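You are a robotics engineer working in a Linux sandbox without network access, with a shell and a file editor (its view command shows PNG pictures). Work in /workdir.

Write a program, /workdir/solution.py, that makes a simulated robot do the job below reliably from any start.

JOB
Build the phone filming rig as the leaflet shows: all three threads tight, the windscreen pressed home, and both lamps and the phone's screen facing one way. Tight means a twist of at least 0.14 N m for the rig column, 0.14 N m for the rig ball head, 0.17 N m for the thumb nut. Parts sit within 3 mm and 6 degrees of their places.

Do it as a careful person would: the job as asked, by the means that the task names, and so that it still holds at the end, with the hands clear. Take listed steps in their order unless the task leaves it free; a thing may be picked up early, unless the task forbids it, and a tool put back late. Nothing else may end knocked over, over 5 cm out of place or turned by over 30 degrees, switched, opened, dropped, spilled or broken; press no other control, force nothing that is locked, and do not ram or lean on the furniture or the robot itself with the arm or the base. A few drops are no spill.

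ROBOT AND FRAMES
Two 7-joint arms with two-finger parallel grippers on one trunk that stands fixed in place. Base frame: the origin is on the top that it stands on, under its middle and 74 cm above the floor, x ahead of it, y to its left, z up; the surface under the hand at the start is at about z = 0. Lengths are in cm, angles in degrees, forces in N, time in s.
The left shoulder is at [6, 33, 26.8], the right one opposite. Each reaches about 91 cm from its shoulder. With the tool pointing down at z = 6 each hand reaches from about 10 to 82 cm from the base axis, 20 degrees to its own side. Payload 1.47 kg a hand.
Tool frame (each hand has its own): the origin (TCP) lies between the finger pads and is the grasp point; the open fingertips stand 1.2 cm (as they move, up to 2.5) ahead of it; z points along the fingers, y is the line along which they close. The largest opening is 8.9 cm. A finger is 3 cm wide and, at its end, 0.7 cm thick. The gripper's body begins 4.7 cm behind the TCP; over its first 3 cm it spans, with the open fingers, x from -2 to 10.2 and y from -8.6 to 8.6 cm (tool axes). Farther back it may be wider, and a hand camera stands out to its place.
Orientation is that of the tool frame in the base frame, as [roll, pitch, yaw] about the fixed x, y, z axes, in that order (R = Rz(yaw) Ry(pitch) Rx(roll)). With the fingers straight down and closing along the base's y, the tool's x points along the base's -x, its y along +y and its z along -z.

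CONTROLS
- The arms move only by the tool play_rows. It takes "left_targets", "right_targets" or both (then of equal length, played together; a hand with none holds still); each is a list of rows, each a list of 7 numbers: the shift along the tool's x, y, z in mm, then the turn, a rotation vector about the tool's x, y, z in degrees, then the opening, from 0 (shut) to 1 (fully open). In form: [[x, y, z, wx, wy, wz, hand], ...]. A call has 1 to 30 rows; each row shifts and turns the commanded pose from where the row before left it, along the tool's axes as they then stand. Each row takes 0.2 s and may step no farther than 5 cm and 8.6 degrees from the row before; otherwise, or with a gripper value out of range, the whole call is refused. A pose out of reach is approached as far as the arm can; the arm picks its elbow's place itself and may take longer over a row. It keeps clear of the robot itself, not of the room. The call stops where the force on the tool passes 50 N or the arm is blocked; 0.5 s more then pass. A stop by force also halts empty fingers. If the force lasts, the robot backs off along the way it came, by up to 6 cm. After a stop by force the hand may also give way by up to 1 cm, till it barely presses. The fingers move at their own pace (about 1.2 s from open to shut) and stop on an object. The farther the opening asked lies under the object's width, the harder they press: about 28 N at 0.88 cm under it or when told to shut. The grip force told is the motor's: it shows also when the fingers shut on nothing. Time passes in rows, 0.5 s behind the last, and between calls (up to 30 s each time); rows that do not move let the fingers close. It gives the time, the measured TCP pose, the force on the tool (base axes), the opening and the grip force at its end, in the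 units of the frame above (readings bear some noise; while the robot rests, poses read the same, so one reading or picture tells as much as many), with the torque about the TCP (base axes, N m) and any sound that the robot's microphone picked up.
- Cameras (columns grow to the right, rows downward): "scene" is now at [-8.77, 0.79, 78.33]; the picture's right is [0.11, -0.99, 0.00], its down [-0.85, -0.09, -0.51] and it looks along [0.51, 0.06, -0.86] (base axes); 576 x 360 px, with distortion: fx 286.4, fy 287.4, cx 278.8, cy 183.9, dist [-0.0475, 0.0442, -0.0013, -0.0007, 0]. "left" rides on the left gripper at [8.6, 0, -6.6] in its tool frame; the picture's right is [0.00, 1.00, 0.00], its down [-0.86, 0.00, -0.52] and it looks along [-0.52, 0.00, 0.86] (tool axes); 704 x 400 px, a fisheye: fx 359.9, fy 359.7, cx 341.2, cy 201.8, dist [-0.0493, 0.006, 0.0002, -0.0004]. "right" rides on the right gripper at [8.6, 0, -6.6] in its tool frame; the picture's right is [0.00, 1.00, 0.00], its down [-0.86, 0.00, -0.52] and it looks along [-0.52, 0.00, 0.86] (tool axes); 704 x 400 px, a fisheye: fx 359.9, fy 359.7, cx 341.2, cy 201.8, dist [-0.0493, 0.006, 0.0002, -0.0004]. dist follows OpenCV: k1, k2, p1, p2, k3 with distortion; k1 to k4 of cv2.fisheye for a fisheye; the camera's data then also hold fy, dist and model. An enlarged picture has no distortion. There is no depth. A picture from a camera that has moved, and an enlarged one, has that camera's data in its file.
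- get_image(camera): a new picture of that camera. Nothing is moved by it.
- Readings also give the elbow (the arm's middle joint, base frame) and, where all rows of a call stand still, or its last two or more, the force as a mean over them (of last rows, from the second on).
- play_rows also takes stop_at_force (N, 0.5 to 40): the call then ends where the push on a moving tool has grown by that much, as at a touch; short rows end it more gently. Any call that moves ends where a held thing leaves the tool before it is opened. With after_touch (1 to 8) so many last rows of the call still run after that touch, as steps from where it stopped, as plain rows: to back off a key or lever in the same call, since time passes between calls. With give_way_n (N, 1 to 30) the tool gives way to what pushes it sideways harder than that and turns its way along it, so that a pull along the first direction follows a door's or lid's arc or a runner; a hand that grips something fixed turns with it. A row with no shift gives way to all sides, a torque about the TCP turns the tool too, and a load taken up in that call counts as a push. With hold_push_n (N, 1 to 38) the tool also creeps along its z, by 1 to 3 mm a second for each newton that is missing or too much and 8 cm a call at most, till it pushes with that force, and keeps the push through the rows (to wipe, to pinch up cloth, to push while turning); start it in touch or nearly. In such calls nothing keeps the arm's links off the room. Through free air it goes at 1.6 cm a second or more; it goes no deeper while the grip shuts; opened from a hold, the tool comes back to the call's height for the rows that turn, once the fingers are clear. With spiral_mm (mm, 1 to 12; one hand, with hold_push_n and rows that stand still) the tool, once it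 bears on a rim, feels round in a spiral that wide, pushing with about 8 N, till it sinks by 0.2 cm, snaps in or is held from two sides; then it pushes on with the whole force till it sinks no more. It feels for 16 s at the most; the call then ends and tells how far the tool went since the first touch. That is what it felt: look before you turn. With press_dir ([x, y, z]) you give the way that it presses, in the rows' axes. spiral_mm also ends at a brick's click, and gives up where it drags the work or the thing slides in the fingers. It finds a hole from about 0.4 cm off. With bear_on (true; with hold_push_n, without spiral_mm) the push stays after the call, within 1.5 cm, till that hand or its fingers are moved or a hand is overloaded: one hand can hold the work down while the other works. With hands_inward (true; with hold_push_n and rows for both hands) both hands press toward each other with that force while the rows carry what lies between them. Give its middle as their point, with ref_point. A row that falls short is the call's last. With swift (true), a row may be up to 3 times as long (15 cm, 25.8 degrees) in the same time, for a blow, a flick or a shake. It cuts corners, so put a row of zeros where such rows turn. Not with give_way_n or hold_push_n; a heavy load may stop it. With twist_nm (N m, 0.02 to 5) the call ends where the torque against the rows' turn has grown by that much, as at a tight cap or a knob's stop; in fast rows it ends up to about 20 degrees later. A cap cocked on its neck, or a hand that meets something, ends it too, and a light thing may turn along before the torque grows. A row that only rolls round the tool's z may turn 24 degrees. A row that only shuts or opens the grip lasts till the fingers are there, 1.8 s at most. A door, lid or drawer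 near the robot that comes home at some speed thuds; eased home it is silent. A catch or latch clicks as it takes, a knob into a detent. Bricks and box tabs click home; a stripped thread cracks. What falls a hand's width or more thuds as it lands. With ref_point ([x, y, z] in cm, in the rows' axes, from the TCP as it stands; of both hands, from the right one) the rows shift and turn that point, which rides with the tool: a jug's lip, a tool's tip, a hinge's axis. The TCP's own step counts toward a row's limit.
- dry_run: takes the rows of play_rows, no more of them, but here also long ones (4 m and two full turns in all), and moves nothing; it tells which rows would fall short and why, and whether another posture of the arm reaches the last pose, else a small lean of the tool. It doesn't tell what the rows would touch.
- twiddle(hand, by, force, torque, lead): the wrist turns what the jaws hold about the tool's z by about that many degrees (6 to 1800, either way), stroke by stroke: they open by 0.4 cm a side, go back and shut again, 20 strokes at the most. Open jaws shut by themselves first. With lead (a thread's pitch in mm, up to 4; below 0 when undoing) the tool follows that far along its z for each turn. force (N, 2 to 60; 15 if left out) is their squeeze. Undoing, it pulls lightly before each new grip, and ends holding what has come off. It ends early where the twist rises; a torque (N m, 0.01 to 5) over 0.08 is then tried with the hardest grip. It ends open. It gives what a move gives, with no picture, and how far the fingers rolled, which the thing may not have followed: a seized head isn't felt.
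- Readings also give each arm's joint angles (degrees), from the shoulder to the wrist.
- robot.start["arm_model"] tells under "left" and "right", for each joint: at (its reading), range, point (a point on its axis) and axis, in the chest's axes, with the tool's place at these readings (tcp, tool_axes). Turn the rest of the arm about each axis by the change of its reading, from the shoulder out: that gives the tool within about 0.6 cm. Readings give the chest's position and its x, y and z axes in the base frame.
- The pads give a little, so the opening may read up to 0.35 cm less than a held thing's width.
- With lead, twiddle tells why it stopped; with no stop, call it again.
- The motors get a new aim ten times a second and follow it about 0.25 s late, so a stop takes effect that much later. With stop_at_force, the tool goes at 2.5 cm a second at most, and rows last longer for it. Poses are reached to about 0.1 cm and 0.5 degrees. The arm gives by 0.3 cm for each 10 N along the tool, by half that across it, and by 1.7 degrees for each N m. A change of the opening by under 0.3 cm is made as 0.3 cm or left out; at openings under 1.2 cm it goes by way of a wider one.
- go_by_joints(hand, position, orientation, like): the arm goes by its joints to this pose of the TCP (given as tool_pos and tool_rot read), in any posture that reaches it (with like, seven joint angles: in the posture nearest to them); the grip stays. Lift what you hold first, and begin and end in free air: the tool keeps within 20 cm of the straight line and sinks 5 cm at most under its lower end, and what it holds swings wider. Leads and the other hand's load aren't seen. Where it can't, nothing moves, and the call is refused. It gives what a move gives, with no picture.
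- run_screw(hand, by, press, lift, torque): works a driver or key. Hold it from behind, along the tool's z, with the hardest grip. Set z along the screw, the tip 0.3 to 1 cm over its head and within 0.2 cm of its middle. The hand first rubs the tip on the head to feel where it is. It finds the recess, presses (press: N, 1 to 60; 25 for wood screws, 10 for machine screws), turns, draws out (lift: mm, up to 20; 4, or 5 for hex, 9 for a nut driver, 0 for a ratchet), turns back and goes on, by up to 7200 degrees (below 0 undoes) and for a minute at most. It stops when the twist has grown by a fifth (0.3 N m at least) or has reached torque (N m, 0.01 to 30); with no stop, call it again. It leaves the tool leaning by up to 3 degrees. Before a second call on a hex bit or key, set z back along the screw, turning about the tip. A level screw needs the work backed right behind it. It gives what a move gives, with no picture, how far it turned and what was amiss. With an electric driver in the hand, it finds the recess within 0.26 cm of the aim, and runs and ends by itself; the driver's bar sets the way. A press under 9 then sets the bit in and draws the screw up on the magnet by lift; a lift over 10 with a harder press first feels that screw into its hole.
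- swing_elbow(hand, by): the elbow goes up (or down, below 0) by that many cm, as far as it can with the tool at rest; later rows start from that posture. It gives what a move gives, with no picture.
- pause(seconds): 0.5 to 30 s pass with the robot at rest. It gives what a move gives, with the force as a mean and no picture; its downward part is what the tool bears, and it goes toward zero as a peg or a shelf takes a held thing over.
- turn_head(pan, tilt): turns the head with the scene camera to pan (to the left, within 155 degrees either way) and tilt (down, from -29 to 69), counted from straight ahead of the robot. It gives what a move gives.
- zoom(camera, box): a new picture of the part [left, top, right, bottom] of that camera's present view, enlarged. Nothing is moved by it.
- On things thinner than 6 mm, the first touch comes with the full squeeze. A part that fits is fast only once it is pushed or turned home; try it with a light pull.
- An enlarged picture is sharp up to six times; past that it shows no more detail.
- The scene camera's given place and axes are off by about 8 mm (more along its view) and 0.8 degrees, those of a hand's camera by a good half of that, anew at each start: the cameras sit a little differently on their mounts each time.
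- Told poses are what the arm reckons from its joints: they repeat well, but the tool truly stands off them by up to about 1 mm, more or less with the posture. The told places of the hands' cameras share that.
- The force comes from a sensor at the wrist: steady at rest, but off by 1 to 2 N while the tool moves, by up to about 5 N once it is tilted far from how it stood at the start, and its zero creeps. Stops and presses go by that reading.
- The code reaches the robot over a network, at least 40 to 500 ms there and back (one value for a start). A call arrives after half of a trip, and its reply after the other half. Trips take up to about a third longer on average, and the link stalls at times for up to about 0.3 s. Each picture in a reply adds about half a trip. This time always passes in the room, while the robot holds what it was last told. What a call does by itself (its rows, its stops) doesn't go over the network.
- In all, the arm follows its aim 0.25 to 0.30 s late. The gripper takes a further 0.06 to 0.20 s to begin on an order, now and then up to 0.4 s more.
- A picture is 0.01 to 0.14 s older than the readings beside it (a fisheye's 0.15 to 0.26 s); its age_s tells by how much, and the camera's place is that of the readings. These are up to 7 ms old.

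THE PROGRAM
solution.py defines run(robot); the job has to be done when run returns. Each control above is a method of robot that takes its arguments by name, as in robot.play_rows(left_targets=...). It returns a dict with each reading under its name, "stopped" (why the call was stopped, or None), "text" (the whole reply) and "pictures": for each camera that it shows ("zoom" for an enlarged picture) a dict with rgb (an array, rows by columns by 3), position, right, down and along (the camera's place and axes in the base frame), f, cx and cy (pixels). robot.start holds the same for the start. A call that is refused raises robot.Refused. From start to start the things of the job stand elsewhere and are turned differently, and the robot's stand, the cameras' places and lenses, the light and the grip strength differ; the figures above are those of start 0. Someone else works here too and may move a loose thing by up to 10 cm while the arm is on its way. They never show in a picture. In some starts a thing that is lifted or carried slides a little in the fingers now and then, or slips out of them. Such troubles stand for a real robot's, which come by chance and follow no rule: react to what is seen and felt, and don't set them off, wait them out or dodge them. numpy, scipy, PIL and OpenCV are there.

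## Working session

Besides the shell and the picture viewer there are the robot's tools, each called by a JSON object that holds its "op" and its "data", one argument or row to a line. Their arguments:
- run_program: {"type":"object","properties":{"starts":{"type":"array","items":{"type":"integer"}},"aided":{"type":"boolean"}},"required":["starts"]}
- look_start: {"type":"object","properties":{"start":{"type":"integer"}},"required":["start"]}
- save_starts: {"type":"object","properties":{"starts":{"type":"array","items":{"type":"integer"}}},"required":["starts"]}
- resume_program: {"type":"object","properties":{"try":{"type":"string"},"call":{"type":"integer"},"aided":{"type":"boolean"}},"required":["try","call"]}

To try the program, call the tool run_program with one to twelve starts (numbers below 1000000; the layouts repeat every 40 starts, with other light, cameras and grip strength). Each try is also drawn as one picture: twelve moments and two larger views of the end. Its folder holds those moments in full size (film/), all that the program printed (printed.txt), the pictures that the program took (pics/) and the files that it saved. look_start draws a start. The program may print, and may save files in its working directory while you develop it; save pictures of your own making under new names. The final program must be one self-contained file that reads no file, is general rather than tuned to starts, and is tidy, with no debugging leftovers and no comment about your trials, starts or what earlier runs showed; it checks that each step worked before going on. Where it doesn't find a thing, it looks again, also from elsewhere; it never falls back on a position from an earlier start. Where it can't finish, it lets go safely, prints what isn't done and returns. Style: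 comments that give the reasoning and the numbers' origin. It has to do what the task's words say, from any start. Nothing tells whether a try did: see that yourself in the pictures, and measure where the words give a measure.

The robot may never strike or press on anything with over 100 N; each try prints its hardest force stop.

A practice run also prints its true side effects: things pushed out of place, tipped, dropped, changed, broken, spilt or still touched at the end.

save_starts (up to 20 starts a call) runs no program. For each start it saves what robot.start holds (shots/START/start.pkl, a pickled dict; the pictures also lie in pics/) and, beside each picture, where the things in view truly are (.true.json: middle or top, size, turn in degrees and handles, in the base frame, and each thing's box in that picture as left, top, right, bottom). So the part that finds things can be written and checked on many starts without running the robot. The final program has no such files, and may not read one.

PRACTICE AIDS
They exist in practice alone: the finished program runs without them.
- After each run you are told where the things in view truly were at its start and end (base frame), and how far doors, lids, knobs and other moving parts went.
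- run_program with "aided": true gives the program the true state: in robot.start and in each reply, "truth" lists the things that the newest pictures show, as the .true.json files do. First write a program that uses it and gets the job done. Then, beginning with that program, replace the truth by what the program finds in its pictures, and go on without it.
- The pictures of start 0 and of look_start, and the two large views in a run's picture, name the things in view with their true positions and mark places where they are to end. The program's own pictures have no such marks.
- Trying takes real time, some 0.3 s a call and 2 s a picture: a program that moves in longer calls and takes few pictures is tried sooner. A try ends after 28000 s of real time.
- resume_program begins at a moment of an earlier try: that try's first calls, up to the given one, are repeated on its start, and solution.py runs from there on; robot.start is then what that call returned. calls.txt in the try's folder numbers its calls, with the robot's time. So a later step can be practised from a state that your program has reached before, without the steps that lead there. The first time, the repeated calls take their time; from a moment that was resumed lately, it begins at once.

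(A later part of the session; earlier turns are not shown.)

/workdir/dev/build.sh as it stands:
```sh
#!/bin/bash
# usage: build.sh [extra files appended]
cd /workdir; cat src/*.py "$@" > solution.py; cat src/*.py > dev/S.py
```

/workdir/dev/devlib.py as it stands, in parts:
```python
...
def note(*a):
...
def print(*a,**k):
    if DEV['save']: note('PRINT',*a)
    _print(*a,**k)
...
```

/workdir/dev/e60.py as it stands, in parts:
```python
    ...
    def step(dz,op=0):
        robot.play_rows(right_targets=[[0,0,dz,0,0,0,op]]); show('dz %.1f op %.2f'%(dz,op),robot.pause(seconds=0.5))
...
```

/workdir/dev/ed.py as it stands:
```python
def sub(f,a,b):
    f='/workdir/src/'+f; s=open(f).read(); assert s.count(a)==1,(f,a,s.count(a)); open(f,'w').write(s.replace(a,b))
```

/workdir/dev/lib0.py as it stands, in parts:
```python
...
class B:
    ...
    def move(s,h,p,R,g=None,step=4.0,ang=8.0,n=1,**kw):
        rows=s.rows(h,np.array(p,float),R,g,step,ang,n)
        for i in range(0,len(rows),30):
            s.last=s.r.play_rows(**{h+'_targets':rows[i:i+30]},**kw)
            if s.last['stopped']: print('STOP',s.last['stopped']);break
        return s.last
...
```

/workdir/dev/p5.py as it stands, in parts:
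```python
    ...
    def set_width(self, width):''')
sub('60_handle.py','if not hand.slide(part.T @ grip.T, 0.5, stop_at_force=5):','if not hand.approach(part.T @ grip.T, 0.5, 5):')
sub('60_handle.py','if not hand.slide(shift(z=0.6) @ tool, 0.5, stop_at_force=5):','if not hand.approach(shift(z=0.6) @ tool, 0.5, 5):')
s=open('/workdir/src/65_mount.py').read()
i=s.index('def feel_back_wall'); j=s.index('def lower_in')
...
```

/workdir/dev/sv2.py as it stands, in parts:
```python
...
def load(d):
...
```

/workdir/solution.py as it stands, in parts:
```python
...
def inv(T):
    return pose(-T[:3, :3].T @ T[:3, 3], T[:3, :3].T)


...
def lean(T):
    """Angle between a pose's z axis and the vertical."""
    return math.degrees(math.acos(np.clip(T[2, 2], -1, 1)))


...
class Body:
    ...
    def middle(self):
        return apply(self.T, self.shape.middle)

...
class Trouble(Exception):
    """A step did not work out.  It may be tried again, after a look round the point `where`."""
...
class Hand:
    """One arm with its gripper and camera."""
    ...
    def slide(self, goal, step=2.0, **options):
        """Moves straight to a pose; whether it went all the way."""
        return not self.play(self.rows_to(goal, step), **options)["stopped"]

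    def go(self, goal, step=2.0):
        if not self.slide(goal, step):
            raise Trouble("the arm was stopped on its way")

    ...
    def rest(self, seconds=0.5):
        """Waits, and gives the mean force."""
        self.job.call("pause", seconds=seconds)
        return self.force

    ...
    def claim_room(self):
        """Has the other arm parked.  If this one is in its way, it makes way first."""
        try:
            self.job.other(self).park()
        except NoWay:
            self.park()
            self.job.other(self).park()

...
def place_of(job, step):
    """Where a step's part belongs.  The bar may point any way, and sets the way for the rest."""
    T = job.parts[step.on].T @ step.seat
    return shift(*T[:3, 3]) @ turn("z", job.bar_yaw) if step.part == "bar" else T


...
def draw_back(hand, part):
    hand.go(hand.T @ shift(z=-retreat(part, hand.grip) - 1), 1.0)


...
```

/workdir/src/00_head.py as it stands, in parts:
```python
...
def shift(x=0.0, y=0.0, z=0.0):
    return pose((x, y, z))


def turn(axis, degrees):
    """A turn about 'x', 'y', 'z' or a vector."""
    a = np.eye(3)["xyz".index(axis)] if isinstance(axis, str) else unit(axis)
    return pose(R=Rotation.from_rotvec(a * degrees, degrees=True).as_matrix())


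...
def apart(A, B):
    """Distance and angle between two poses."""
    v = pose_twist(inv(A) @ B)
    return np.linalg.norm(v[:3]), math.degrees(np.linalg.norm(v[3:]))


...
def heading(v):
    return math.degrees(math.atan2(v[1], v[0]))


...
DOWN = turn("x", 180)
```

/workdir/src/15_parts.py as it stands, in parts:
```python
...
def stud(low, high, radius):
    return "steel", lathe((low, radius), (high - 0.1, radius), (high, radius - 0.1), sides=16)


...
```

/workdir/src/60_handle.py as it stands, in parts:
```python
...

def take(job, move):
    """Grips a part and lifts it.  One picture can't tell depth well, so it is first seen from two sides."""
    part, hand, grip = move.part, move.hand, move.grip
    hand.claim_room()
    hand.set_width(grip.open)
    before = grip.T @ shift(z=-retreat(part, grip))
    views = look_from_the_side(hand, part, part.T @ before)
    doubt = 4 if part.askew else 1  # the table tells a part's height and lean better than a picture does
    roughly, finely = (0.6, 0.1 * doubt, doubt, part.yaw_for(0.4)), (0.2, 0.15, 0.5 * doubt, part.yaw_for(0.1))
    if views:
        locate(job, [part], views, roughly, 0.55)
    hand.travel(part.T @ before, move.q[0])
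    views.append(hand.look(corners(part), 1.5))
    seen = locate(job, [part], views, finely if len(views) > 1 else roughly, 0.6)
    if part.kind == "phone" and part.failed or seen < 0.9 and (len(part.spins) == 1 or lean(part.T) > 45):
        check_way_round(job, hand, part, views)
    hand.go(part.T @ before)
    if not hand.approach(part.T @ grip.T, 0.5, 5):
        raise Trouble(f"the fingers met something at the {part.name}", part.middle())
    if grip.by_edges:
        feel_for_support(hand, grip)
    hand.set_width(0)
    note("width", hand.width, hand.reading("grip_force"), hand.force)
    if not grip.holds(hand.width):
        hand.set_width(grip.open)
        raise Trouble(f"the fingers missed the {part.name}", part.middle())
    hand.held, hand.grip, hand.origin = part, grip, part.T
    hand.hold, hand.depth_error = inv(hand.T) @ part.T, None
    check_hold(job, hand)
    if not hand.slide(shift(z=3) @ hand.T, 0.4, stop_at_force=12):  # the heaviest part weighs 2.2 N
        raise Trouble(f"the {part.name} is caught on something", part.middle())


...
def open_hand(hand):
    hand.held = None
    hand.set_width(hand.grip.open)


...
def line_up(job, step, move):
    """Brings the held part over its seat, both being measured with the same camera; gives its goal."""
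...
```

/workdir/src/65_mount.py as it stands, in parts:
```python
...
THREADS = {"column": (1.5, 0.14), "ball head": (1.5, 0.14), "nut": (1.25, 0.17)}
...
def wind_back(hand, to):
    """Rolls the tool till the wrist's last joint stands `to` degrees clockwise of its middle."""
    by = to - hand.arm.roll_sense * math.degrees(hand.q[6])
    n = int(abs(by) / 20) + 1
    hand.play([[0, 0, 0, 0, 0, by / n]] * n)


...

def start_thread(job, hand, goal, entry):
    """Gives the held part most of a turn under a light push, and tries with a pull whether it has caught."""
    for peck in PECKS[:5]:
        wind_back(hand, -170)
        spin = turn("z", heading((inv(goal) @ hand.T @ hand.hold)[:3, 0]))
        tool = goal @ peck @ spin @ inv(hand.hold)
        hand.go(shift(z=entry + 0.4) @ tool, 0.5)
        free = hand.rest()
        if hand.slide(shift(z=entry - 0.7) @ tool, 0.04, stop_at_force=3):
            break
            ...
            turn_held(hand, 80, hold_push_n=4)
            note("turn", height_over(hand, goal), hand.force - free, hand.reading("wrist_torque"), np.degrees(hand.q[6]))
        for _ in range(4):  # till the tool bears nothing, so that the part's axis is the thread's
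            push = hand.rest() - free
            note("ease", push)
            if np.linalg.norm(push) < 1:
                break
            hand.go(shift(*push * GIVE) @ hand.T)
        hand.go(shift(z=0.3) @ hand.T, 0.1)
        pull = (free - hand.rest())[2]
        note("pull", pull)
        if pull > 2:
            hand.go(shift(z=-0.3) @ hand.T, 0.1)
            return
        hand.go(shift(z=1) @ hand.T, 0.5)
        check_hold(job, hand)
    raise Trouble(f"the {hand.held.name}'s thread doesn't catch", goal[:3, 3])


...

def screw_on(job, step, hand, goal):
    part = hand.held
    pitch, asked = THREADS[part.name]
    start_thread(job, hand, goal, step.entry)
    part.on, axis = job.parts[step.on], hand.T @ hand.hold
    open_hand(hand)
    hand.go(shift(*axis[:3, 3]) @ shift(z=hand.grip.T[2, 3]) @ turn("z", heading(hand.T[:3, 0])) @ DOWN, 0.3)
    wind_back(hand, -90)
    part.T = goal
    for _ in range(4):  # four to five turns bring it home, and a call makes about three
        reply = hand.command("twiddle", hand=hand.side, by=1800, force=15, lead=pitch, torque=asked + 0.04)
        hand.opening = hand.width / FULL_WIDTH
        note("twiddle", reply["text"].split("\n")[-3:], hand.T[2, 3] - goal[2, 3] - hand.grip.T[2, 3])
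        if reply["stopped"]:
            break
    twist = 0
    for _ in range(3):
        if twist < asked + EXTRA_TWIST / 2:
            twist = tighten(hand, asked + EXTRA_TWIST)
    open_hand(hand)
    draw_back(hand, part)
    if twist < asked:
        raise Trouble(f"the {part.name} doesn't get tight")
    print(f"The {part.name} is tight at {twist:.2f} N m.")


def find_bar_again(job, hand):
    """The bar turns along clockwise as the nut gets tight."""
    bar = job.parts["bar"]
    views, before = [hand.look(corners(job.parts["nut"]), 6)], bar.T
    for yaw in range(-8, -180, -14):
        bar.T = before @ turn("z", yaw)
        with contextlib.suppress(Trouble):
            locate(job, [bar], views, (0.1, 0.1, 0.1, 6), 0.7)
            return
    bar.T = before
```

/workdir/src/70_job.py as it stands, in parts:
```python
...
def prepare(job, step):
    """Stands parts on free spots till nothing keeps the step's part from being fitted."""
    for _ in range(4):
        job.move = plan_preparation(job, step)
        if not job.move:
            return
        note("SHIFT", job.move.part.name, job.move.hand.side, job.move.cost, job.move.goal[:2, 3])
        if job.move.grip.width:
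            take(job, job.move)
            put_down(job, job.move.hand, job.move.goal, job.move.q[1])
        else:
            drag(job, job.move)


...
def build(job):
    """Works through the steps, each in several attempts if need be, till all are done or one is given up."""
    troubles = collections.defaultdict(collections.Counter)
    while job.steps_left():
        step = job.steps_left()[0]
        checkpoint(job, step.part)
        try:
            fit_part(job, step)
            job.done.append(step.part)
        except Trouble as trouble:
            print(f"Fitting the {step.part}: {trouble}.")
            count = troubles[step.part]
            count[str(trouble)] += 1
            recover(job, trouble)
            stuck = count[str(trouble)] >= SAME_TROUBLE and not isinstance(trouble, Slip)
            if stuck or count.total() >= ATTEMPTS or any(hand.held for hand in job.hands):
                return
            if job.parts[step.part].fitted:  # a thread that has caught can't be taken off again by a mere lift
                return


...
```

```bash
cd /workdir/dev && python - <<'E'
from ed import sub
sub('60_handle.py','''def take(job, move):
    """Grips a part and lifts it.  One picture can't tell depth well, so it is first seen from two sides."""
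    part, hand, grip = move.part, move.hand, move.grip
    hand.claim_room()
''','''def reach_for(job, move):
    """Brings the open jaws round a part.  One picture can't tell depth well, so it is first seen from two sides."""
    part, hand, grip = move.part, move.hand, move.grip
    hand.claim_room()
    hand.grip = grip
''')
sub('60_handle.py','''        raise Trouble(f"the fingers met something at the {part.name}", part.middle())
    if grip.by_edges:
''','''        raise Trouble(f"the fingers met something at the {part.name}", part.middle())


def take(job, move):
    """Grips a part and lifts it."""
    part, hand, grip = move.part, move.hand, move.grip
    reach_for(job, move)
    if grip.by_edges:
''')
sub('60_handle.py','hand.held, hand.grip, hand.origin = part, grip, part.T','hand.held, hand.origin = part, part.T')
sub('65_mount.py','''def start_thread(job, hand, goal, entry):
''','''def holds_fast(hand, free):
    """Whether the held part resists a light pull.  `free` is the force on the tool when the part hangs in it.

    The arm has 1 mm of play and may be pushing as yet, so it rises in steps.  Each can add 6 N, and the
    base would lift at 15.
    """
    start = hand.T
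    for _ in range(4):
        hand.go(shift(z=0.2) @ hand.T, 0.1)
        note("pull", (free - hand.rest())[2])
        if (free - hand.rest())[2] > 2:
            hand.go(start, 0.1)
            return True
    return False


def start_thread(job, hand, goal, entry):
''')
sub('65_mount.py','''        hand.go(shift(z=0.3) @ hand.T, 0.1)
        pull = (free - hand.rest())[2]
        note("pull", pull)
        if pull > 2:
            hand.go(shift(z=-0.3) @ hand.T, 0.1)
            return
        hand.go(shift(z=1) @ hand.T, 0.5)
''','''        if holds_fast(hand, free):
            return
        hand.go(shift(z=0.5) @ hand.T, 0.5)
''')
sub('65_mount.py','''def screw_on(job, step, hand, goal):
    part = hand.held
    pitch, asked = THREADS[part.name]
    start_thread(job, hand, goal, step.entry)
    part.on, axis = job.parts[step.on], hand.T @ hand.hold
    open_hand(hand)
    hand.go(shift(*axis[:3, 3]) @ shift(z=hand.grip.T[2, 3]) @ turn("z", heading(hand.T[:3, 0])) @ DOWN, 0.3)
    wind_back(hand, -90)
    part.T = goal
''','''def stands_on_stud(job, step):
    """Whether a threaded part has been left on its stud.  No other pose brings its foot within 1.5 cm of its seat."""
    return step.part in THREADS and apart(job.parts[step.part].T, place_of(job, step))[0] < 1.5


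def drive_home(job, step, hand):
    """Turns a part that stands on its stud, between the open jaws, till it is tight."""
    part = job.parts[step.part]
    pitch, asked = THREADS[part.name]
    hand.go(shift(*part.T[:3, 3]) @ shift(z=hand.grip.T[2, 3]) @ turn("z", heading(hand.T[:3, 0])) @ DOWN, 0.3)
    wind_back(hand, -90)
    part.T = place_of(job, step)
''')
sub('65_mount.py','hand.T[2, 3] - goal[2, 3] - hand.grip.T[2, 3])','hand.T[2, 3] - part.T[2, 3] - hand.grip.T[2, 3])')
sub('65_mount.py','''def find_bar_again(job, hand):
''','''def screw_on(job, step, hand, goal):
    start_thread(job, hand, goal, step.entry)
    open_hand(hand)
    drive_home(job, step, hand)


def find_bar_again(job, hand):
''')
sub('70_job.py','''    take(job, job.move)
    goal = line_up(job, step, job.move)
    fasten = screw_on if part.name in THREADS else press_on if part.kind == "windscreen" else set_in
    fasten(job, step, hand, goal)
''','''    if stands_on_stud(job, step):  # after an attempt that was broken off; a lift would take the whole stand along
        part.askew = True
        reach_for(job, job.move)
        drive_home(job, step, hand)
    else:
        take(job, job.move)
        fasten = screw_on if part.name in THREADS else press_on if part.kind == "windscreen" else set_in
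        fasten(job, step, hand, line_up(job, step, job.move))
''')
sub('70_job.py','''            if job.parts[step.part].fitted:  # a thread that has caught can't be taken off again by a mere lift
                return
''','')
E
cd /workdir && python dev/final.py && diff dev/final_v3.py solution.py; sed -n '/^def apart/,/^def /p' src/00_head.py; grep -n "\.grip\b" src/*.py | grep -v "move.grip\|self.grip" | cut -c1-170; grep -n "BALL_HEAD\b\|\"column\"\|\"nut\"\|\"base\"" -A2 src/15_parts.py | head -50
```

```text
2551 lines; longest 120 ; over 120: 0
unused def run
1955,1956c1955,1956
< def take(job, move):
<     """Grips a part and lifts it.  One picture can't tell depth well, so it is first seen from two sides."""
---
> def reach_for(job, move):
>     """Brings the open jaws round a part.  One picture can't tell depth well, so it is first seen from two sides."""
1958a1959
>     hand.grip = grip
1973a1975,1980
> 
> 
> def take(job, move):
>     """Grips a part and lifts it."""
>     part, hand, grip = move.part, move.hand, move.grip
>     reach_for(job, move)
1980c1987
<     hand.held, hand.grip, hand.origin = part, grip, part.T
---
>     hand.held, hand.origin = part, part.T
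2271a2279,2293
> def holds_fast(hand, free):
>     """Whether the held part resists a light pull.  `free` is the force on the tool when the part hangs in it.
> 
>     The arm has 1 mm of play and may be pushing as yet, so it rises in steps.  Each can add 6 N, and the
>     base would lift at 15.
>     """
>     start = hand.T
>     for _ in range(4):
>         hand.go(shift(z=0.2) @ hand.T, 0.1)
>         if (free - hand.rest())[2] > 2:
>             hand.go(start, 0.1)
>             return True
>     return False
> 
> 
2289,2292c2311
<         hand.go(shift(z=0.3) @ hand.T, 0.1)
<         pull = (free - hand.rest())[2]
<         if pull > 2:
<             hand.go(shift(z=-0.3) @ hand.T, 0.1)
---
>         if holds_fast(hand, free):
2294c2313
<         hand.go(shift(z=1) @ hand.T, 0.5)
---
>         hand.go(shift(z=0.5) @ hand.T, 0.5)
2320,2321c2339,2346
< def screw_on(job, step, hand, goal):
<     part = hand.held
---
> def stands_on_stud(job, step):
>     """Whether a threaded part has been left on its stud.  No other pose brings its foot within 1.5 cm of its seat."""
>     return step.part in THREADS and apart(job.parts[step.part].T, place_of(job, step))[0] < 1.5
> 
> 
> def drive_home(job, step, hand):
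>     """Turns a part that stands on its stud, between the open jaws, till it is tight."""
>     part = job.parts[step.part]
2323,2326c2348
<     start_thread(job, hand, goal, step.entry)
<     part.on, axis = job.parts[step.on], hand.T @ hand.hold
<     open_hand(hand)
<     hand.go(shift(*axis[:3, 3]) @ shift(z=hand.grip.T[2, 3]) @ turn("z", heading(hand.T[:3, 0])) @ DOWN, 0.3)
---
>     hand.go(shift(*part.T[:3, 3]) @ shift(z=hand.grip.T[2, 3]) @ turn("z", heading(hand.T[:3, 0])) @ DOWN, 0.3)
2328c2350
<     part.T = goal
---
>     part.T = place_of(job, step)
2344a2367,2372
> def screw_on(job, step, hand, goal):
>     start_thread(job, hand, goal, step.entry)
>     open_hand(hand)
>     drive_home(job, step, hand)
> 
> 
2424,2427c2452,2459
<     take(job, job.move)
<     goal = line_up(job, step, job.move)
<     fasten = screw_on if part.name in THREADS else press_on if part.kind == "windscreen" else set_in
<     fasten(job, step, hand, goal)
---
>     if stands_on_stud(job, step):  # after an attempt that was broken off; a lift would take the whole stand along
>         part.askew = True
>         reach_for(job, job.move)
>         drive_home(job, step, hand)
>     else:
>         take(job, job.move)
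>         fasten = screw_on if part.name in THREADS else press_on if part.kind == "windscreen" else set_in
>         fasten(job, step, hand, line_up(job, step, job.move))
2497,2498d2528
<                 return
<             if job.parts[step.part].fitted:  # a thread that has caught can't be taken off again by a mere lift
def apart(A, B):
    """Distance and angle between two poses."""
    v = pose_twist(inv(A) @ B)
    return np.linalg.norm(v[:3]), math.degrees(np.linalg.norm(v[3:]))


def lean(T):
src/45_grips.py:175:            take[i] += grip.cost + sum(1 + 2 * (apart(m.grip.T, grip.T)[1] < 20) for m in part.failed
src/60_handle.py:64:    hand.grip = grip
src/60_handle.py:142:        squash = inv(hand.hold) @ np.diag([1, min(hand.width / hand.grip.width, 1), 1, 1]) @ hand.hold
src/60_handle.py:152:    tips = (0.5, 0.5) if part.kind == "filter" and not hand.grip.by_edges else (1.5, 8)  # it hangs plumb under its tab
src/60_handle.py:170:    hand.set_width(hand.grip.open)
src/60_handle.py:174:    hand.go(hand.T @ shift(z=-retreat(part, hand.grip) - 1), 1.0)
src/65_mount.py:75:    if part.kind == "filter" and hand.grip.by_edges:
src/65_mount.py:107:    hand.set_width(hand.grip.open)
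src/65_mount.py:179:    hand.set_width(hand.grip.width + 1)
src/65_mount.py:201:    hand.go(shift(*part.T[:3, 3]) @ shift(z=hand.grip.T[2, 3]) @ turn("z", heading(hand.T[:3, 0])) @ DOWN, 0.3)
src/65_mount.py:207:        note("twiddle", reply["text"].split("\n")[-3:], hand.T[2, 3] - part.T[2, 3] - hand.grip.T[2, 3])
18:BALL_HEAD = (("black", lathe((0, 1.66), (0.08, 1.75), (3.1, 1.75), (3.63, 1.33))),
19-             ("steel", lathe((3.5, 1.18), (3.9, 1.18), (4.3, 1.04), (4.62, 0.77), (4.83, 0.42), sides=24)),
20-             ("steel", lathe((4.83, 0.42), (5.35, 0.42), sides=16)),
--
23:    "base": Shape(("black", lathe((0, 6.9), (0.1, 7.0), (1.27, 7.0), (1.6, 6.65), sides=96)),
24-                  ("black", lathe((1.6, 1.5), (2.0, 1.5))), stud(2.0, 2.7, 0.39)),
25:    "column": Shape(("black", lathe((0, 1.2), (0.05, 1.24), (0.9, 1.24))),
26-                    ("steel", lathe((0.9, 1.2), (6.0, 1.2))), stud(6.0, 6.7, 0.39)),
27-    # The ball head's side knob may point anywhere, so it is kept clear of but not matched.
28:    "ball head": Shape(*BALL_HEAD, unseen=lathe((1.4, 2.95), (2.8, 2.95))),
29-    "bar": Shape(("steel", box(16.2, 1.4, (0, 1.2), 0.05)),
30-                 *[("brass", np.concatenate([box(0.5, 0.5, (1.2, 2.22)), box(0.35, 0.35, (1.2, 2.4))]) + [x, 0, 0])
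--
33:    "nut": Shape(("brass", lathe((0, 0.68), (0.06, 0.75), (0.75, 0.75))),
34-                 ("blue", lathe((0.75, 0.7), (0.88, 1.17), (1.97, 1.17), (2.1, 0.85))), accuracy=0.06),
35-    "lamp": Shape(FOOT, ("black", box(2.9, (-1.0, 1.2), (1.7, 6.7), 0.12)),
```

```bash
cd /workdir/dev && python - <<'E'
from ed import sub
sub('65_mount.py','''        note("pull", (free - hand.rest())[2])
        if (free - hand.rest())[2] > 2:
''','''        pull = (free - hand.rest())[2]
        note("pull", pull)
        if pull > 2:
''')
sub('65_mount.py','''    """Whether a threaded part has been left on its stud.  No other pose brings its foot within 1.5 cm of its seat."""
    return step.part in THREADS and apart(job.parts[step.part].T, place_of(job, step))[0] < 1.5
''','''    """Whether a threaded part has been left on its stud, where it is at most 8 mm over its seat."""
    T = job.parts[step.part].T
    return step.part in THREADS and lean(T) < 10 and np.linalg.norm((T - place_of(job, step))[:3, 3]) < 1.5
''')
E
cat > e61.py <<'E'

# test of the retry on the stud: each thread is broken off once, in one of three ways
MODES={}
_start_thread=start_thread; _tighten=tighten; _drive=drive_home; _command=Hand.command
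def start_thread(job,hand,goal,entry):
    part=hand.held; m=MODES.get(part.name)
    if m=='tip':
        MODES.pop(part.name); tool=goal@turn('z',heading((inv(goal)@hand.T@hand.hold)[:3,0]))@inv(hand.hold)
        hand.go(shift(z=entry+0.4)@tool,0.5); hand.slide(shift(z=entry-0.7)@tool,0.04,stop_at_force=3)
        open_hand(hand); draw_back(hand,part); raise Trouble('left on the tip on purpose',part.middle())
    _start_thread(job,hand,goal,entry)
    if m=='held':
        MODES.pop(part.name); raise Trouble('broken off on purpose',goal[:3,3])
SHORT=[False]
def command(s,name,expected=None,**kw):
    if name=='twiddle' and SHORT[0]:
        kw['by']=100; r=dict(_command(s,name,expected,**kw)); r['stopped']='dev'; return r
    return _command(s,name,expected,**kw)
Hand.command=command
def drive_home(job,step,hand):
    SHORT[0]=MODES.pop(step.part,None)=='short'; note('drive_home',step.part,job.parts[step.part].T[:3,3]-place_of(job,step)[:3,3],lean(job.parts[step.part].T))
    _drive(job,step,hand)
_run=run
def run(robot):
    k=int(abs(sum(robot.start['left_tool_pos'])+sum(robot.start['right_tool_pos']))*100)%3
    ways=['held','short','tip']
    for i,n in enumerate(THREADS): MODES[n]=ways[(i+k)%3]
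    print('modes',MODES); _run(robot)
E
cd /workdir && python dev/final.py && cp solution.py dev/final_v4.py && python - <<'E'
import pickle
for n in range(40):
    s=pickle.load(open(f'shots/{n}/start.pkl','rb')); print(n,int(abs(sum(s['left_tool_pos'])+sum(s['right_tool_pos']))*100)%3,end='; ')
E
bash dev/build.sh dev/devlib.py dev/e61.py && python -c "import solution"
```

```text
2553 lines; longest 120 ; over 120: 0
unused def run
0 0; 1 1; 2 0; 3 2; 4 2; 5 0; 6 1; 7 1; 8 2; 9 0; 10 0; 11 1; 12 1; 13 1; 14 0; 15 2; 16 0; 17 0; 18 1; 19 1; 20 2; 21 2; 22 2; 23 2; 24 0; 25 2; 26 2; 27 2; 28 0; 29 2; 30 0; 31 0; 32 1; 33 1; 34 1; 35 1; 36 2; 37 2; 38 0; 39 2; 
```

{"op": "run_program", "data": {
  "starts": [4035,4042,4043,4045]
}}

```text
start 4035: the program ran to its end; ended at 2025 s after 1051 calls; force stops 0; side effects: none; picture: runs/045_start4035/film.png
truly, at the start (base frame, cm): cross bar middle [47.2, 24.1, 1.2], turned 85.0 degrees; video lamp middle [50.9, -0.8, 3.4], turned -129.0 degrees; white lamp filter middle [37.0, -39.0, 4.8], turned -90.0 degrees; video lamp middle [45.8, -21.0, 3.4], turned -5.0 degrees; orange lamp filter middle [41.0, -39.0, 4.8], turned -90.0 degrees; phone cradle middle [50.9, -32.8, 3.5], turned 102.0 degrees; teal phone middle [45.5, -39.0, 8.0], turned -90.0 degrees; rig microphone middle [53.1, -16.3, 3.8], turned 175.0 degrees; rig column middle [28.5, -16.1, 1.2], turned -92.0 degrees; rig ball head middle [37.3, 15.5, 1.9], turned 128.0 degrees; thumb nut middle [31.5, 30.2, 1.1], turned -103.0 degrees; foam windscreen middle [36.9, -22.1, 1.7], turned 170.0 degrees; leaflet middle [68.7, 3.8, 13.3], turned -90.0 degrees; weighted rig base middle [37.5, -4.5, 1.4], turned -90.0 degrees
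truly, at the end (base frame, cm): cross bar middle [37.4, -4.6, 15.3], turned 77.0 degrees; video lamp middle [40.6, 9.5, 18.6], turned -103.0 degrees; white lamp filter middle [39.5, 9.8, 20.5], turned -103.0 degrees; video lamp middle [33.9, -18.7, 18.7], turned -103.0 degrees; orange lamp filter middle [32.9, -18.4, 20.5], turned -103.0 degrees; phone cradle middle [38.8, 1.6, 18.8], turned -103.0 degrees; teal phone middle [38.8, 1.7, 24.9], turned -103.0 degrees; rig microphone middle [35.9, -10.9, 19.1], turned 167.0 degrees; rig column middle [37.4, -4.6, 5.4], turned 92.0 degrees; rig ball head middle [37.1, -4.3, 12.0], turned 139.0 degrees; thumb nut middle [37.4, -4.6, 16.4], turned -154.0 degrees; foam windscreen middle [35.9, -10.9, 22.2], turned -38.0 degrees
modes {'column': 'short', 'ball head': 'tip', 'nut': 'held'}
Fitting the column: the column isn't where it was.
Fitting the column: the column doesn't get tight.
The column is tight at 0.26 N m.
Fitting the ball head: left on the tip on purpose.
The ball head is tight at 0.20 N m.
Fitting the nut: broken off on purpose.
The nut is tight at 0.23 N m.
The rig is built.

start 4042: the program ran to its end; ended at 2124 s after 1138 calls; force stops 0; side effects: none; picture: runs/045_start4042/film.png
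truly, at the start (base frame, cm): cross bar middle [45.9, 32.7, 1.2], turned -20.0 degrees; video lamp middle [26.0, -16.2, 3.4], turned 140.0 degrees; white lamp filter middle [32.0, -39.0, 4.8], turned -90.0 degrees; video lamp middle [46.5, -8.9, 3.4], turned -90.0 degrees; orange lamp filter middle [36.0, -39.0, 4.8], turned -90.0 degrees; phone cradle middle [16.1, -4.9, 3.5], turned -162.0 degrees; teal phone middle [40.5, -39.0, 8.0], turned -90.0 degrees; rig microphone middle [34.2, -14.7, 3.8], turned 104.0 degrees; rig column middle [33.1, -24.0, 1.2], turned -84.0 degrees; rig ball head middle [40.7, 12.3, 1.9], turned -120.0 degrees; thumb nut middle [-0.1, 11.8, 1.1], turned -54.0 degrees; foam windscreen middle [48.9, -28.5, 1.7], turned -67.0 degrees; weighted rig base middle [32.5, -4.5, 1.4], turned -90.0 degrees; leaflet middle [63.7, 0.9, 13.3], turned -91.0 degrees
truly, at the end (base frame, cm): cross bar middle [32.5, -4.4, 15.3], turned -102.0 degrees; video lamp middle [29.4, -18.5, 18.7], turned -102.0 degrees; white lamp filter middle [34.4, 10.1, 20.5], turned -102.0 degrees; video lamp middle [35.4, 9.8, 18.6], turned -102.0 degrees; orange lamp filter middle [28.3, -18.3, 20.5], turned -102.0 degrees; phone cradle middle [33.8, 1.9, 18.8], turned -102.0 degrees; teal phone middle [33.8, 1.8, 24.9], turned -102.0 degrees; rig microphone middle [31.2, -10.6, 19.1], turned 168.0 degrees; rig column middle [32.5, -4.4, 5.4], turned -81.0 degrees; rig ball head middle [32.9, -4.5, 12.0], turned -17.0 degrees; thumb nut middle [32.5, -4.4, 16.4], turned 81.0 degrees; foam windscreen middle [31.2, -10.6, 22.2], turned -40.0 degrees
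modes {'column': 'tip', 'ball head': 'held', 'nut': 'short'}
Fitting the column: left on the tip on purpose.
The column is tight at 0.21 N m.
Fitting the ball head: broken off on purpose.
The ball head is tight at 0.21 N m.
Fitting the nut: the nut doesn't get tight.
The nut is tight at 0.21 N m.
The rig is built.

start 4043: the program ran to its end; ended at 1883 s after 1002 calls; force stops 0; side effects: none; picture: runs/045_start4043/film.png
truly, at the start (base frame, cm): cross bar middle [15.9, 15.3, 1.2], turned 96.0 degrees; video lamp middle [30.0, -21.5, 3.4], turned 175.0 degrees; white lamp filter middle [37.0, -39.0, 4.8], turned -90.0 degrees; video lamp middle [24.0, -6.1, 3.4], turned -62.0 degrees; orange lamp filter middle [41.0, -39.0, 4.8], turned -90.0 degrees; phone cradle middle [44.8, -23.4, 3.5], turned 58.0 degrees; teal phone middle [45.5, -39.0, 8.0], turned -90.0 degrees; rig microphone middle [22.4, -47.2, 3.8], turned -31.0 degrees; rig column middle [31.5, 25.5, 1.2], turned 56.0 degrees; rig ball head middle [47.4, 14.6, 1.9], turned -34.0 degrees; thumb nut middle [38.5, 8.6, 1.1], turned -7.0 degrees; foam windscreen middle [37.0, -29.3, 1.7], turned 64.0 degrees; weighted rig base middle [37.5, -4.5, 1.4], turned -90.0 degrees; leaflet middle [64.3, -4.3, 13.3], turned -90.0 degrees
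truly, at the end (base frame, cm): cross bar middle [45.3, 24.0, 15.3], turned 83.0 degrees; video lamp middle [43.3, 9.7, 18.7], turned -97.0 degrees; white lamp filter middle [37.0, -39.0, 4.8], turned -90.0 degrees; video lamp middle [47.0, 38.4, 18.7], turned -97.0 degrees; orange lamp filter middle [41.0, -39.0, 4.8], turned -90.0 degrees; phone cradle middle [46.1, 30.4, 18.8], turned -97.0 degrees; teal phone middle [45.5, -39.0, 8.0], turned -90.0 degrees; rig microphone middle [44.5, 17.7, 19.1], turned 83.0 degrees; rig column middle [45.3, 24.1, 5.4], turned -107.0 degrees; rig ball head middle [45.0, 23.7, 12.0], turned -121.0 degrees; thumb nut middle [45.3, 24.1, 16.4], turned 39.0 degrees; foam windscreen middle [44.5, 17.7, 22.2], turned -66.0 degrees
modes {'column': 'tip', 'ball head': 'held', 'nut': 'short'}
Fitting the column: the column isn't where it was.
Fitting the column: left on the tip on purpose.
The column is tight at 0.21 N m.
Fitting the ball head: broken off on purpose.
While recovering: the ball head isn't where it was.
The ball head is tight at 0.23 N m.
Fitting the nut: the nut doesn't get tight.
The nut is tight at 0.24 N m.
Fitting the white filter: no hand can bring the white filter to its place.
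Fitting the white filter: no hand can bring the white filter to its place.
Fitting the white filter: no hand can bring the white filter to its place.
Fitting the white filter: no hand can bring the white filter to its place.
Fitting the white filter: no hand can bring the white filter to its place.
Fitting the white filter: no hand can bring the white filter to its place.
Not done: white filter, phone, orange filter.

start 4045: the program ran to its end; ended at 2029 s after 1136 calls; force stops 0; side effects: none; picture: runs/045_start4045/film.png
truly, at the start (base frame, cm): cross bar middle [21.0, 32.2, 1.2], turned 69.0 degrees; video lamp middle [52.6, -14.8, 3.4], turned 58.0 degrees; white lamp filter middle [37.0, -29.0, 4.8], turned -90.0 degrees; video lamp middle [41.9, -9.2, 3.4], turned -19.0 degrees; orange lamp filter middle [41.0, -29.0, 4.8], turned -90.0 degrees; phone cradle middle [34.5, -13.1, 3.5], turned 82.0 degrees; teal phone middle [45.5, -29.0, 8.0], turned -90.0 degrees; rig microphone middle [48.9, 8.0, 3.8], turned 174.0 degrees; rig column middle [32.5, 25.1, 1.2], turned -174.0 degrees; rig ball head middle [46.5, 24.8, 1.9], turned -179.0 degrees; thumb nut middle [31.9, 18.4, 1.1], turned 88.0 degrees; foam windscreen middle [43.9, -19.2, 1.7], turned -79.0 degrees; weighted rig base middle [37.5, 5.5, 1.4], turned -90.0 degrees; leaflet middle [68.2, -2.1, 13.3], turned -86.0 degrees
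truly, at the end (base frame, cm): cross bar middle [37.3, 5.7, 15.3], turned -93.0 degrees; video lamp middle [36.3, -8.8, 18.7], turned -93.0 degrees; white lamp filter middle [36.8, 20.2, 20.5], turned -93.0 degrees; video lamp middle [37.9, 20.1, 18.7], turned -93.0 degrees; orange lamp filter middle [35.2, -8.7, 20.5], turned -93.0 degrees; phone cradle middle [37.6, 12.1, 18.8], turned -91.0 degrees; teal phone middle [37.5, 12.1, 24.9], turned -91.0 degrees; rig microphone middle [36.9, -0.7, 19.1], turned 177.0 degrees; rig column middle [37.2, 5.7, 5.4], turned 131.0 degrees; rig ball head middle [37.6, 5.4, 12.0], turned -39.0 degrees; thumb nut middle [37.2, 5.7, 16.4], turned -35.0 degrees; foam windscreen middle [36.9, -0.7, 22.2], turned -62.0 degrees
modes {'column': 'held', 'ball head': 'short', 'nut': 'tip'}
Fitting the column: broken off on purpose.
The column is tight at 0.21 N m.
Fitting the ball head: the ball head doesn't get tight.
The ball head is tight at 0.23 N m.
Fitting the ball head: the ball head doesn't sit as it should.
The ball head is tight at 0.22 N m.
Fitting the bar: the bar slipped.
Fitting the nut: left on the tip on purpose.
The nut is tight at 0.23 N m.
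The rig is built.
```

```bash
cd /workdir && python dev/final.py && md5sum solution.py dev/final_v4.py; for r in 4043 4042; do echo "=== $r"; grep -n -B14 -A26 "ball head: broken off" runs/045_start$r/log.txt | cut -c1-220; done
```

```text
2553 lines; longest 120 ; over 120: 0
unused def run
d0244873a8abde728957b4f0f51cfcea  solution.py
d0244873a8abde728957b4f0f51cfcea  dev/final_v4.py
=== 4043
85-[251 516] width 3.94 28.10 [ 0. -0.3 0.3]
86-[253 518] hold ball head q0.96 n215 [-0.1 0.02 0.01 -0.3 0.43 -0.04] None 3.94
87-[261 530] measure column 2 q0.91 n817 [-0.03 -0.09 0.03 -0. -0.01 0. ] 0.89
88-[265 535] hold ball head q0.97 n188 [-0.04 0. 0.05 -0.02 -0.04 0.07] 0.07 3.94
89-[270 546] touch 0.67 [-2.2 -0.9 -0.2]
90-[271 549] turn 0.65 [-5. 2.3 3.5] [0.06, -0.02, 0.02] 87.70
91-[272 552] turn 0.61 [-4.2 2.2 3.5] [0.04, -0.01, 0.03] 9.40
92-[273 556] turn 0.59 [-4.6 2.5 3.7] [0.03, 0.02, 0.03] -68.30
93-[274 559] turn 0.55 [-1.5 1.1 3.3] [0.07, -0.02, 0.0] -147.90
94-[275 560] ease [-1.4 1. 3.3]
95-[277 562] ease [-0.5 0.4 1. ]
96-[279 565] ease [-0.5 0.3 1. ]
97-[281 568] ease [-0.3 0.1 -2. ]
98-[284 571] pull 8.10
99:[285 573] PRINT Fitting the ball head: broken off on purpose.
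100-[290 583] hold ball head q0.93 n226 [-0.53 -0.01 -0.93 0.26 -1.09 0.03] 0.07 3.91
101-[293 586] put down [ 0.53 -0.04 7.93] [ 0.2 2. -12.5]
102-[297 593] measure ball head 1 q0.25 n242 [-0.5 -0.2 -0.02 -0.4 0.44 0.35] 0.25
103-[297 593] PRINT While recovering: the ball head isn't where it was.
104-[307 606] review rig 0.00
105-[307 606] review bar 0.89
106-[307 606] review nut 0.89
107-[307 606] review lamp 1 0.95
108-[307 606] review cradle 0.98
109-[307 606] review microphone None
110-[307 606] review lamp 2 0.91
111-[307 606] review windscreen 0.80
112-[307 606] search ball head 0.38 [48.46 27.55 1.6 ] 0.05
113-[307 606] askew 0.46 [48.73 27.42 5.65] [0.16 0.02 0.99]
114-[336 653] review rig 0.55
115-[336 653] review bar 0.86
116-[336 653] review nut 0.92
117-[336 653] review lamp 1 0.97
118-[336 653] review cradle 0.97
119-[336 653] review microphone 0.92
120-[336 653] review lamp 2 0.92
121-[336 653] review windscreen 0.99
122-[336 653] search ball head 0.32 [48.82 18.93 2.34] 87.58
123-[336 653] askew 0.96 [45.44 24.32 12.34] [0.02 0.01 1. ]
124-[336 653] checkpoint ball head
125-[336 653] FIT ball head left 0.03 3.95 [[ 12. -7. 0. 138. 1. 48. 13.] [ 13. -7. 0. 139. -0. 47. 13.]]
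=== 4042
80-[284 585] width 3.95 19.30 [-0.2 1.1 -0.5]
81-[286 586] hold ball head q0.94 n211 [-0.04 -0.01 0.07 0.52 0.42 -0.07] None 3.95
82-[294 598] measure column 2 q0.83 n812 [ 0.16 0.06 0.06 -0. -0. -0. ] 0.72
83-[298 603] hold ball head q0.96 n179 [-0.05 0.02 0.05 0.29 0.03 0.03] 0.07 3.95
84-[303 614] touch 0.61 [-0.8 -0.5 -0.2]
85-[304 618] turn 0.58 [-4. 2.6 5.7] [-0.14, -0.03, 0.04] 91.00
86-[305 621] turn 0.56 [-2.6 1.6 4.9] [-0.1, -0.01, 0.04] 9.90
87-[306 624] turn 0.53 [-3. 0.5 4.5] [-0.06, 0.17, 0.04] -69.20
88-[307 627] turn 0.50 [-3. 1.5 4.6] [-0.18, 0.02, 0.03] -147.60
89-[308 629] ease [-3. 1.5 4.6]
90-[310 631] ease [-2.6 0.5 2.2]
91-[312 633] ease [-2.6 -0.3 -0.5]
92-[314 636] ease [-0.5 -0.4 -2.1]
93-[317 639] pull 5.10
94:[318 640] PRINT Fitting the ball head: broken off on purpose.
95-[335 667] review rig 0.80
96-[335 667] review ball head None
97-[335 667] review bar 0.79
98-[335 667] review nut 0.78
99-[335 667] review lamp 1 0.91
100-[335 667] review cradle 0.98
101-[335 667] review microphone 0.78
102-[335 667] review lamp 2 0.89
103-[335 667] review windscreen 0.98
104-[335 667] checkpoint ball head
105-[335 667] FIT ball head left 0.02 3.95 [[ 55. 3. 0. 126. -0. 50. 0.] [ 55. 4. -0. 127. 0. 49. -6.]]
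106-[342 682] measure ball head 1 q0.97 n156 [-0.03 -0. 0.04 -0.13 -0.08 -0. ] 0.97
107-[345 687] measure ball head 2 q0.98 n352 [ 0.01 0.01 -0.02 0.09 0.17 -0. ] 0.99
108-[348 692] drive_home ball head [0.15 0.02 0.57] 0.06
109-[351 770] stopped: the twist at the wrist rose to the torque asked for
110-[351 770] twiddle ['fingers rolled: 1089.0', 'strokes: 8', 'stopped: the twist at the wrist rose to the torque asked for'] 0.13
111-[358 780] twists [0.21] 3.88 19.50 [-0.3 0.7 -0.5]
112-[360 784] PRINT The ball head is tight at 0.21 N m.
113-[362 785] measure ball head 1 q0.97 n176 [0.1 0.02 0.23 0.25 0.01 0.25] 0.97
114-[362 785] checkpoint bar
115-[362 785] SHIFT nut left 3.89 [19. 9.5]
116-[370 810] measure nut 1 q1.00 n111 [ 0.03 0.03 0.03 0.03 -0.18 0. ] 1.00
117-[374 817] measure nut 2 q1.00 n235 [-0.04 -0.01 0.07 0.05 -0.01 0. ] 1.00
118-[378 822] width 2.24 20.00 [-0.5 1.8 -0.7]
119-[380 824] hold nut q1.00 n86 [-0.03 0.01 0.03 -0.02 -0.02 0.02] None 2.24
120-[384 837] REFUSED go_by_joints it found no way there; nothing moved left [ 79.3 -8.8 61.7 26.2 -20. 100.5 -2.2] [ 39.55 -20.03 3.65 72.29 -0.47 62.25 30.95] [36.66 3.08 79.93]
```

```bash
cd /workdir && grep -n -B26 -A16 "doesn't sit as it should" runs/045_start4045/log.txt | cut -c1-260; echo ======; grep -h "\] pull" runs/045_*/log.txt | tr '\n' ' '; echo; grep -h "drive_home" runs/045_*/log.txt; grep -n -A8 "broken off" runs/045_start4035/log.txt runs/045_start4045/log.txt | cut -c1-220
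```

```text
82-[264 503] turn 0.62 [-2.4 0.3 3.8] [0.01, 0.33, 0.04] 89.80
83-[265 506] turn 0.57 [-3.1 0.5 4.4] [-0.02, 0.08, 0.04] 10.50
84-[266 509] turn 0.54 [-3.8 -2.2 3.6] [-0.1, 0.06, 0.04] -69.10
85-[267 512] turn 0.52 [-5.1 0. 4.4] [-0.13, 0.02, 0.04] -149.60
86-[268 514] ease [-5. -0.2 4.3]
87-[270 516] ease [-0.5 -0.6 -1.9]
88-[272 518] ease [-0.6 -0.2 0.8]
89-[274 520] ease [ 0.2 -0.6 -1.8]
90-[277 524] pull 5.00
91-[279 526] drive_home ball head [-0.06 -0.08 0.58] 0.07
92-[282 538] twiddle ['head pan, tilt: [4.9, 60.3]', 'fingers rolled: 100.0', 'strokes: 2'] 0.53
93-[327 588] twists [ 0. 0.01 0.02 -0.01 0.01 0.02 0.01 0. 0.02 0.01 0.02 0.02 0.03 0.02 0.01 0. 0.02 0.01 0.01 0.01] 3.96 27.90 [0.5 0.6 0. ]
94-[372 639] twists [ 0.02 -0.01 0. 0.01 -0.02 0.02 0. 0. 0.01 0.01 -0.02 0.01 -0.01 -0.01 0. 0. -0.01 0.01 0. 0. ] 3.92 26.60 [0.4 0.2 0.1]
95-[417 689] twists [0.02 0.02 0.01 0.02 0. 0.02 0.01 0.01 0.01 0.01 0.01 0.01 0.03 0. 0. 0.01 0.01 0.01 0.03 0.02] 3.88 26.80 [ 0.2 0.8 -0.9]
96-[419 693] PRINT Fitting the ball head: the ball head doesn't get tight.
97-[419 693] checkpoint ball head
98-[419 693] FIT ball head right 0.02 3.95 [[ 51. 11. -0. 118. 0. 51. -9.] [ 51. 11. -0. 118. 0. 51. -9.]]
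99-[426 706] measure ball head 1 q0.99 n160 [-0.2 -0.1 0.46 -0.01 0.18 0. ] 0.99
100-[430 713] measure ball head 2 q0.95 n364 [ 0.01 0.01 -0.02 0.16 -0.13 -0. ] 0.93
101-[433 717] drive_home ball head [-0.19 -0.08 0.44] 0.16
102-[436 782] stopped: the twist at the wrist rose to the torque asked for
103-[436 782] twiddle ['fingers rolled: 817.0', 'strokes: 7', 'stopped: the twist at the wrist rose to the torque asked for'] 0.04
104-[443 790] twists [0.22] 3.96 27.00 [-0.2 -0.2 0.4]
105-[445 794] PRINT The ball head is tight at 0.23 N m.
106-[447 795] measure ball head 1 q0.97 n180 [-0.27 -0.06 0.19 -0.06 0.23 -0.38] 0.97
107-[450 800] measure ball head 2 q0.94 n331 [-0.28 -0.06 0.2 -0.01 0.33 -1.82] 0.93
108:[450 800] PRINT Fitting the ball head: the ball head doesn't sit as it should.
109-[462 818] review rig 0.83
110-[462 818] review ball head None
111-[462 818] review bar 0.84
112-[462 818] review nut 0.82
113-[462 818] review lamp 1 0.98
114-[462 818] review cradle 0.99
115-[462 818] review microphone 0.90
116-[462 818] review lamp 2 0.97
117-[462 818] review windscreen 0.99
118-[462 818] checkpoint ball head
119-[462 818] FIT ball head left 0.02 3.95 [[ 41. -4. 0. 136. 0. 48. 9.] [ 41. -4. 0. 136. -0. 48. 11.]]
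120-[466 825] measure ball head 1 q0.97 n150 [ 0.14 0.09 -0.01 0.06 -0.48 -0. ] 0.97
121-[469 830] measure ball head 2 q0.93 n341 [ 0.02 -0.01 -0.04 -0.05 0.02 -0. ] 0.90
122-[472 834] drive_home ball head [-0.01 -0.05 0.16] 0.13
123-[475 849] stopped: the twist at the wrist rose to the torque asked for
124-[475 849] twiddle ['fingers rolled: 1.0', 'strokes: 2', 'stopped: the twist at the wrist rose to the torque asked for'] 0.15
======
[207 375] pull 2.40 [652 1242] pull 5.90 [317 639] pull 5.10 [594 1201] pull 6.20 [284 571] pull 8.10 [560 1138] pull 5.80 [160 268] pull 5.80 [277 524] pull 5.00 
[209 378] drive_home column [0.03 0.05 0.61] 0.14
[360 580] drive_home column [-0.02 0. 0.37] 0.08
[493 871] drive_home ball head [ 0.06 -0.12 0.66] 0.04
[681 1296] drive_home nut [ 0.01 -0.07 0.5 ] 2.10
[207 371] drive_home column [0.15 0.04 0.63] 0.21
[348 692] drive_home ball head [0.15 0.02 0.57] 0.06
[596 1204] drive_home nut [ 0.04 -0.07 0.76] 0.51
[749 1404] drive_home nut [0.14 0.03 0.49] 1.33
[197 339] drive_home column [-0.04 -0.11 0.6 ] 0.18
[349 690] drive_home ball head [-0. -0.06 0.56] 0.29
[562 1142] drive_home nut [-0.05 -0.03 0.77] 0.58
[712 1337] drive_home nut [-0.05 0.02 0.43] 1.88
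[189 317] drive_home column [-0.2 -0.15 0.52] 0.23
[279 526] drive_home ball head [-0.06 -0.08 0.58] 0.07
[433 717] drive_home ball head [-0.19 -0.08 0.44] 0.16
[472 834] drive_home ball head [-0.01 -0.05 0.16] 0.13
[776 1326] drive_home nut [-0.13 -0.12 0.61] 0.61
runs/045_start4035/log.txt:179:[653 1244] PRINT Fitting the nut: broken off on purpose.
runs/045_start4035/log.txt-180-[667 1266] review rig 0.87
runs/045_start4035/log.txt-181-[667 1266] review nut None
runs/045_start4035/log.txt-182-[667 1266] review lamp 1 0.94
runs/045_start4035/log.txt-183-[667 1266] review cradle 0.98
runs/045_start4035/log.txt-184-[667 1266] review microphone 0.88
runs/045_start4035/log.txt-185-[667 1266] review lamp 2 1.00
runs/045_start4035/log.txt-186-[667 1266] review windscreen 1.00
runs/045_start4035/log.txt-187-[667 1266] checkpoint nut
--
runs/045_start4045/log.txt:44:[161 269] PRINT Fitting the column: broken off on purpose.
runs/045_start4045/log.txt-45-[175 290] review rig 0.99
runs/045_start4045/log.txt-46-[175 290] review column 0.76
runs/045_start4045/log.txt-47-[175 290] review ball head 0.81
runs/045_start4045/log.txt-48-[175 290] review bar 0.83
runs/045_start4045/log.txt-49-[175 290] review nut 0.85
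runs/045_start4045/log.txt-50-[175 290] review lamp 1 0.98
runs/045_start4045/log.txt-51-[175 290] review cradle 0.98
runs/045_start4045/log.txt-52-[175 290] review microphone 0.88
```

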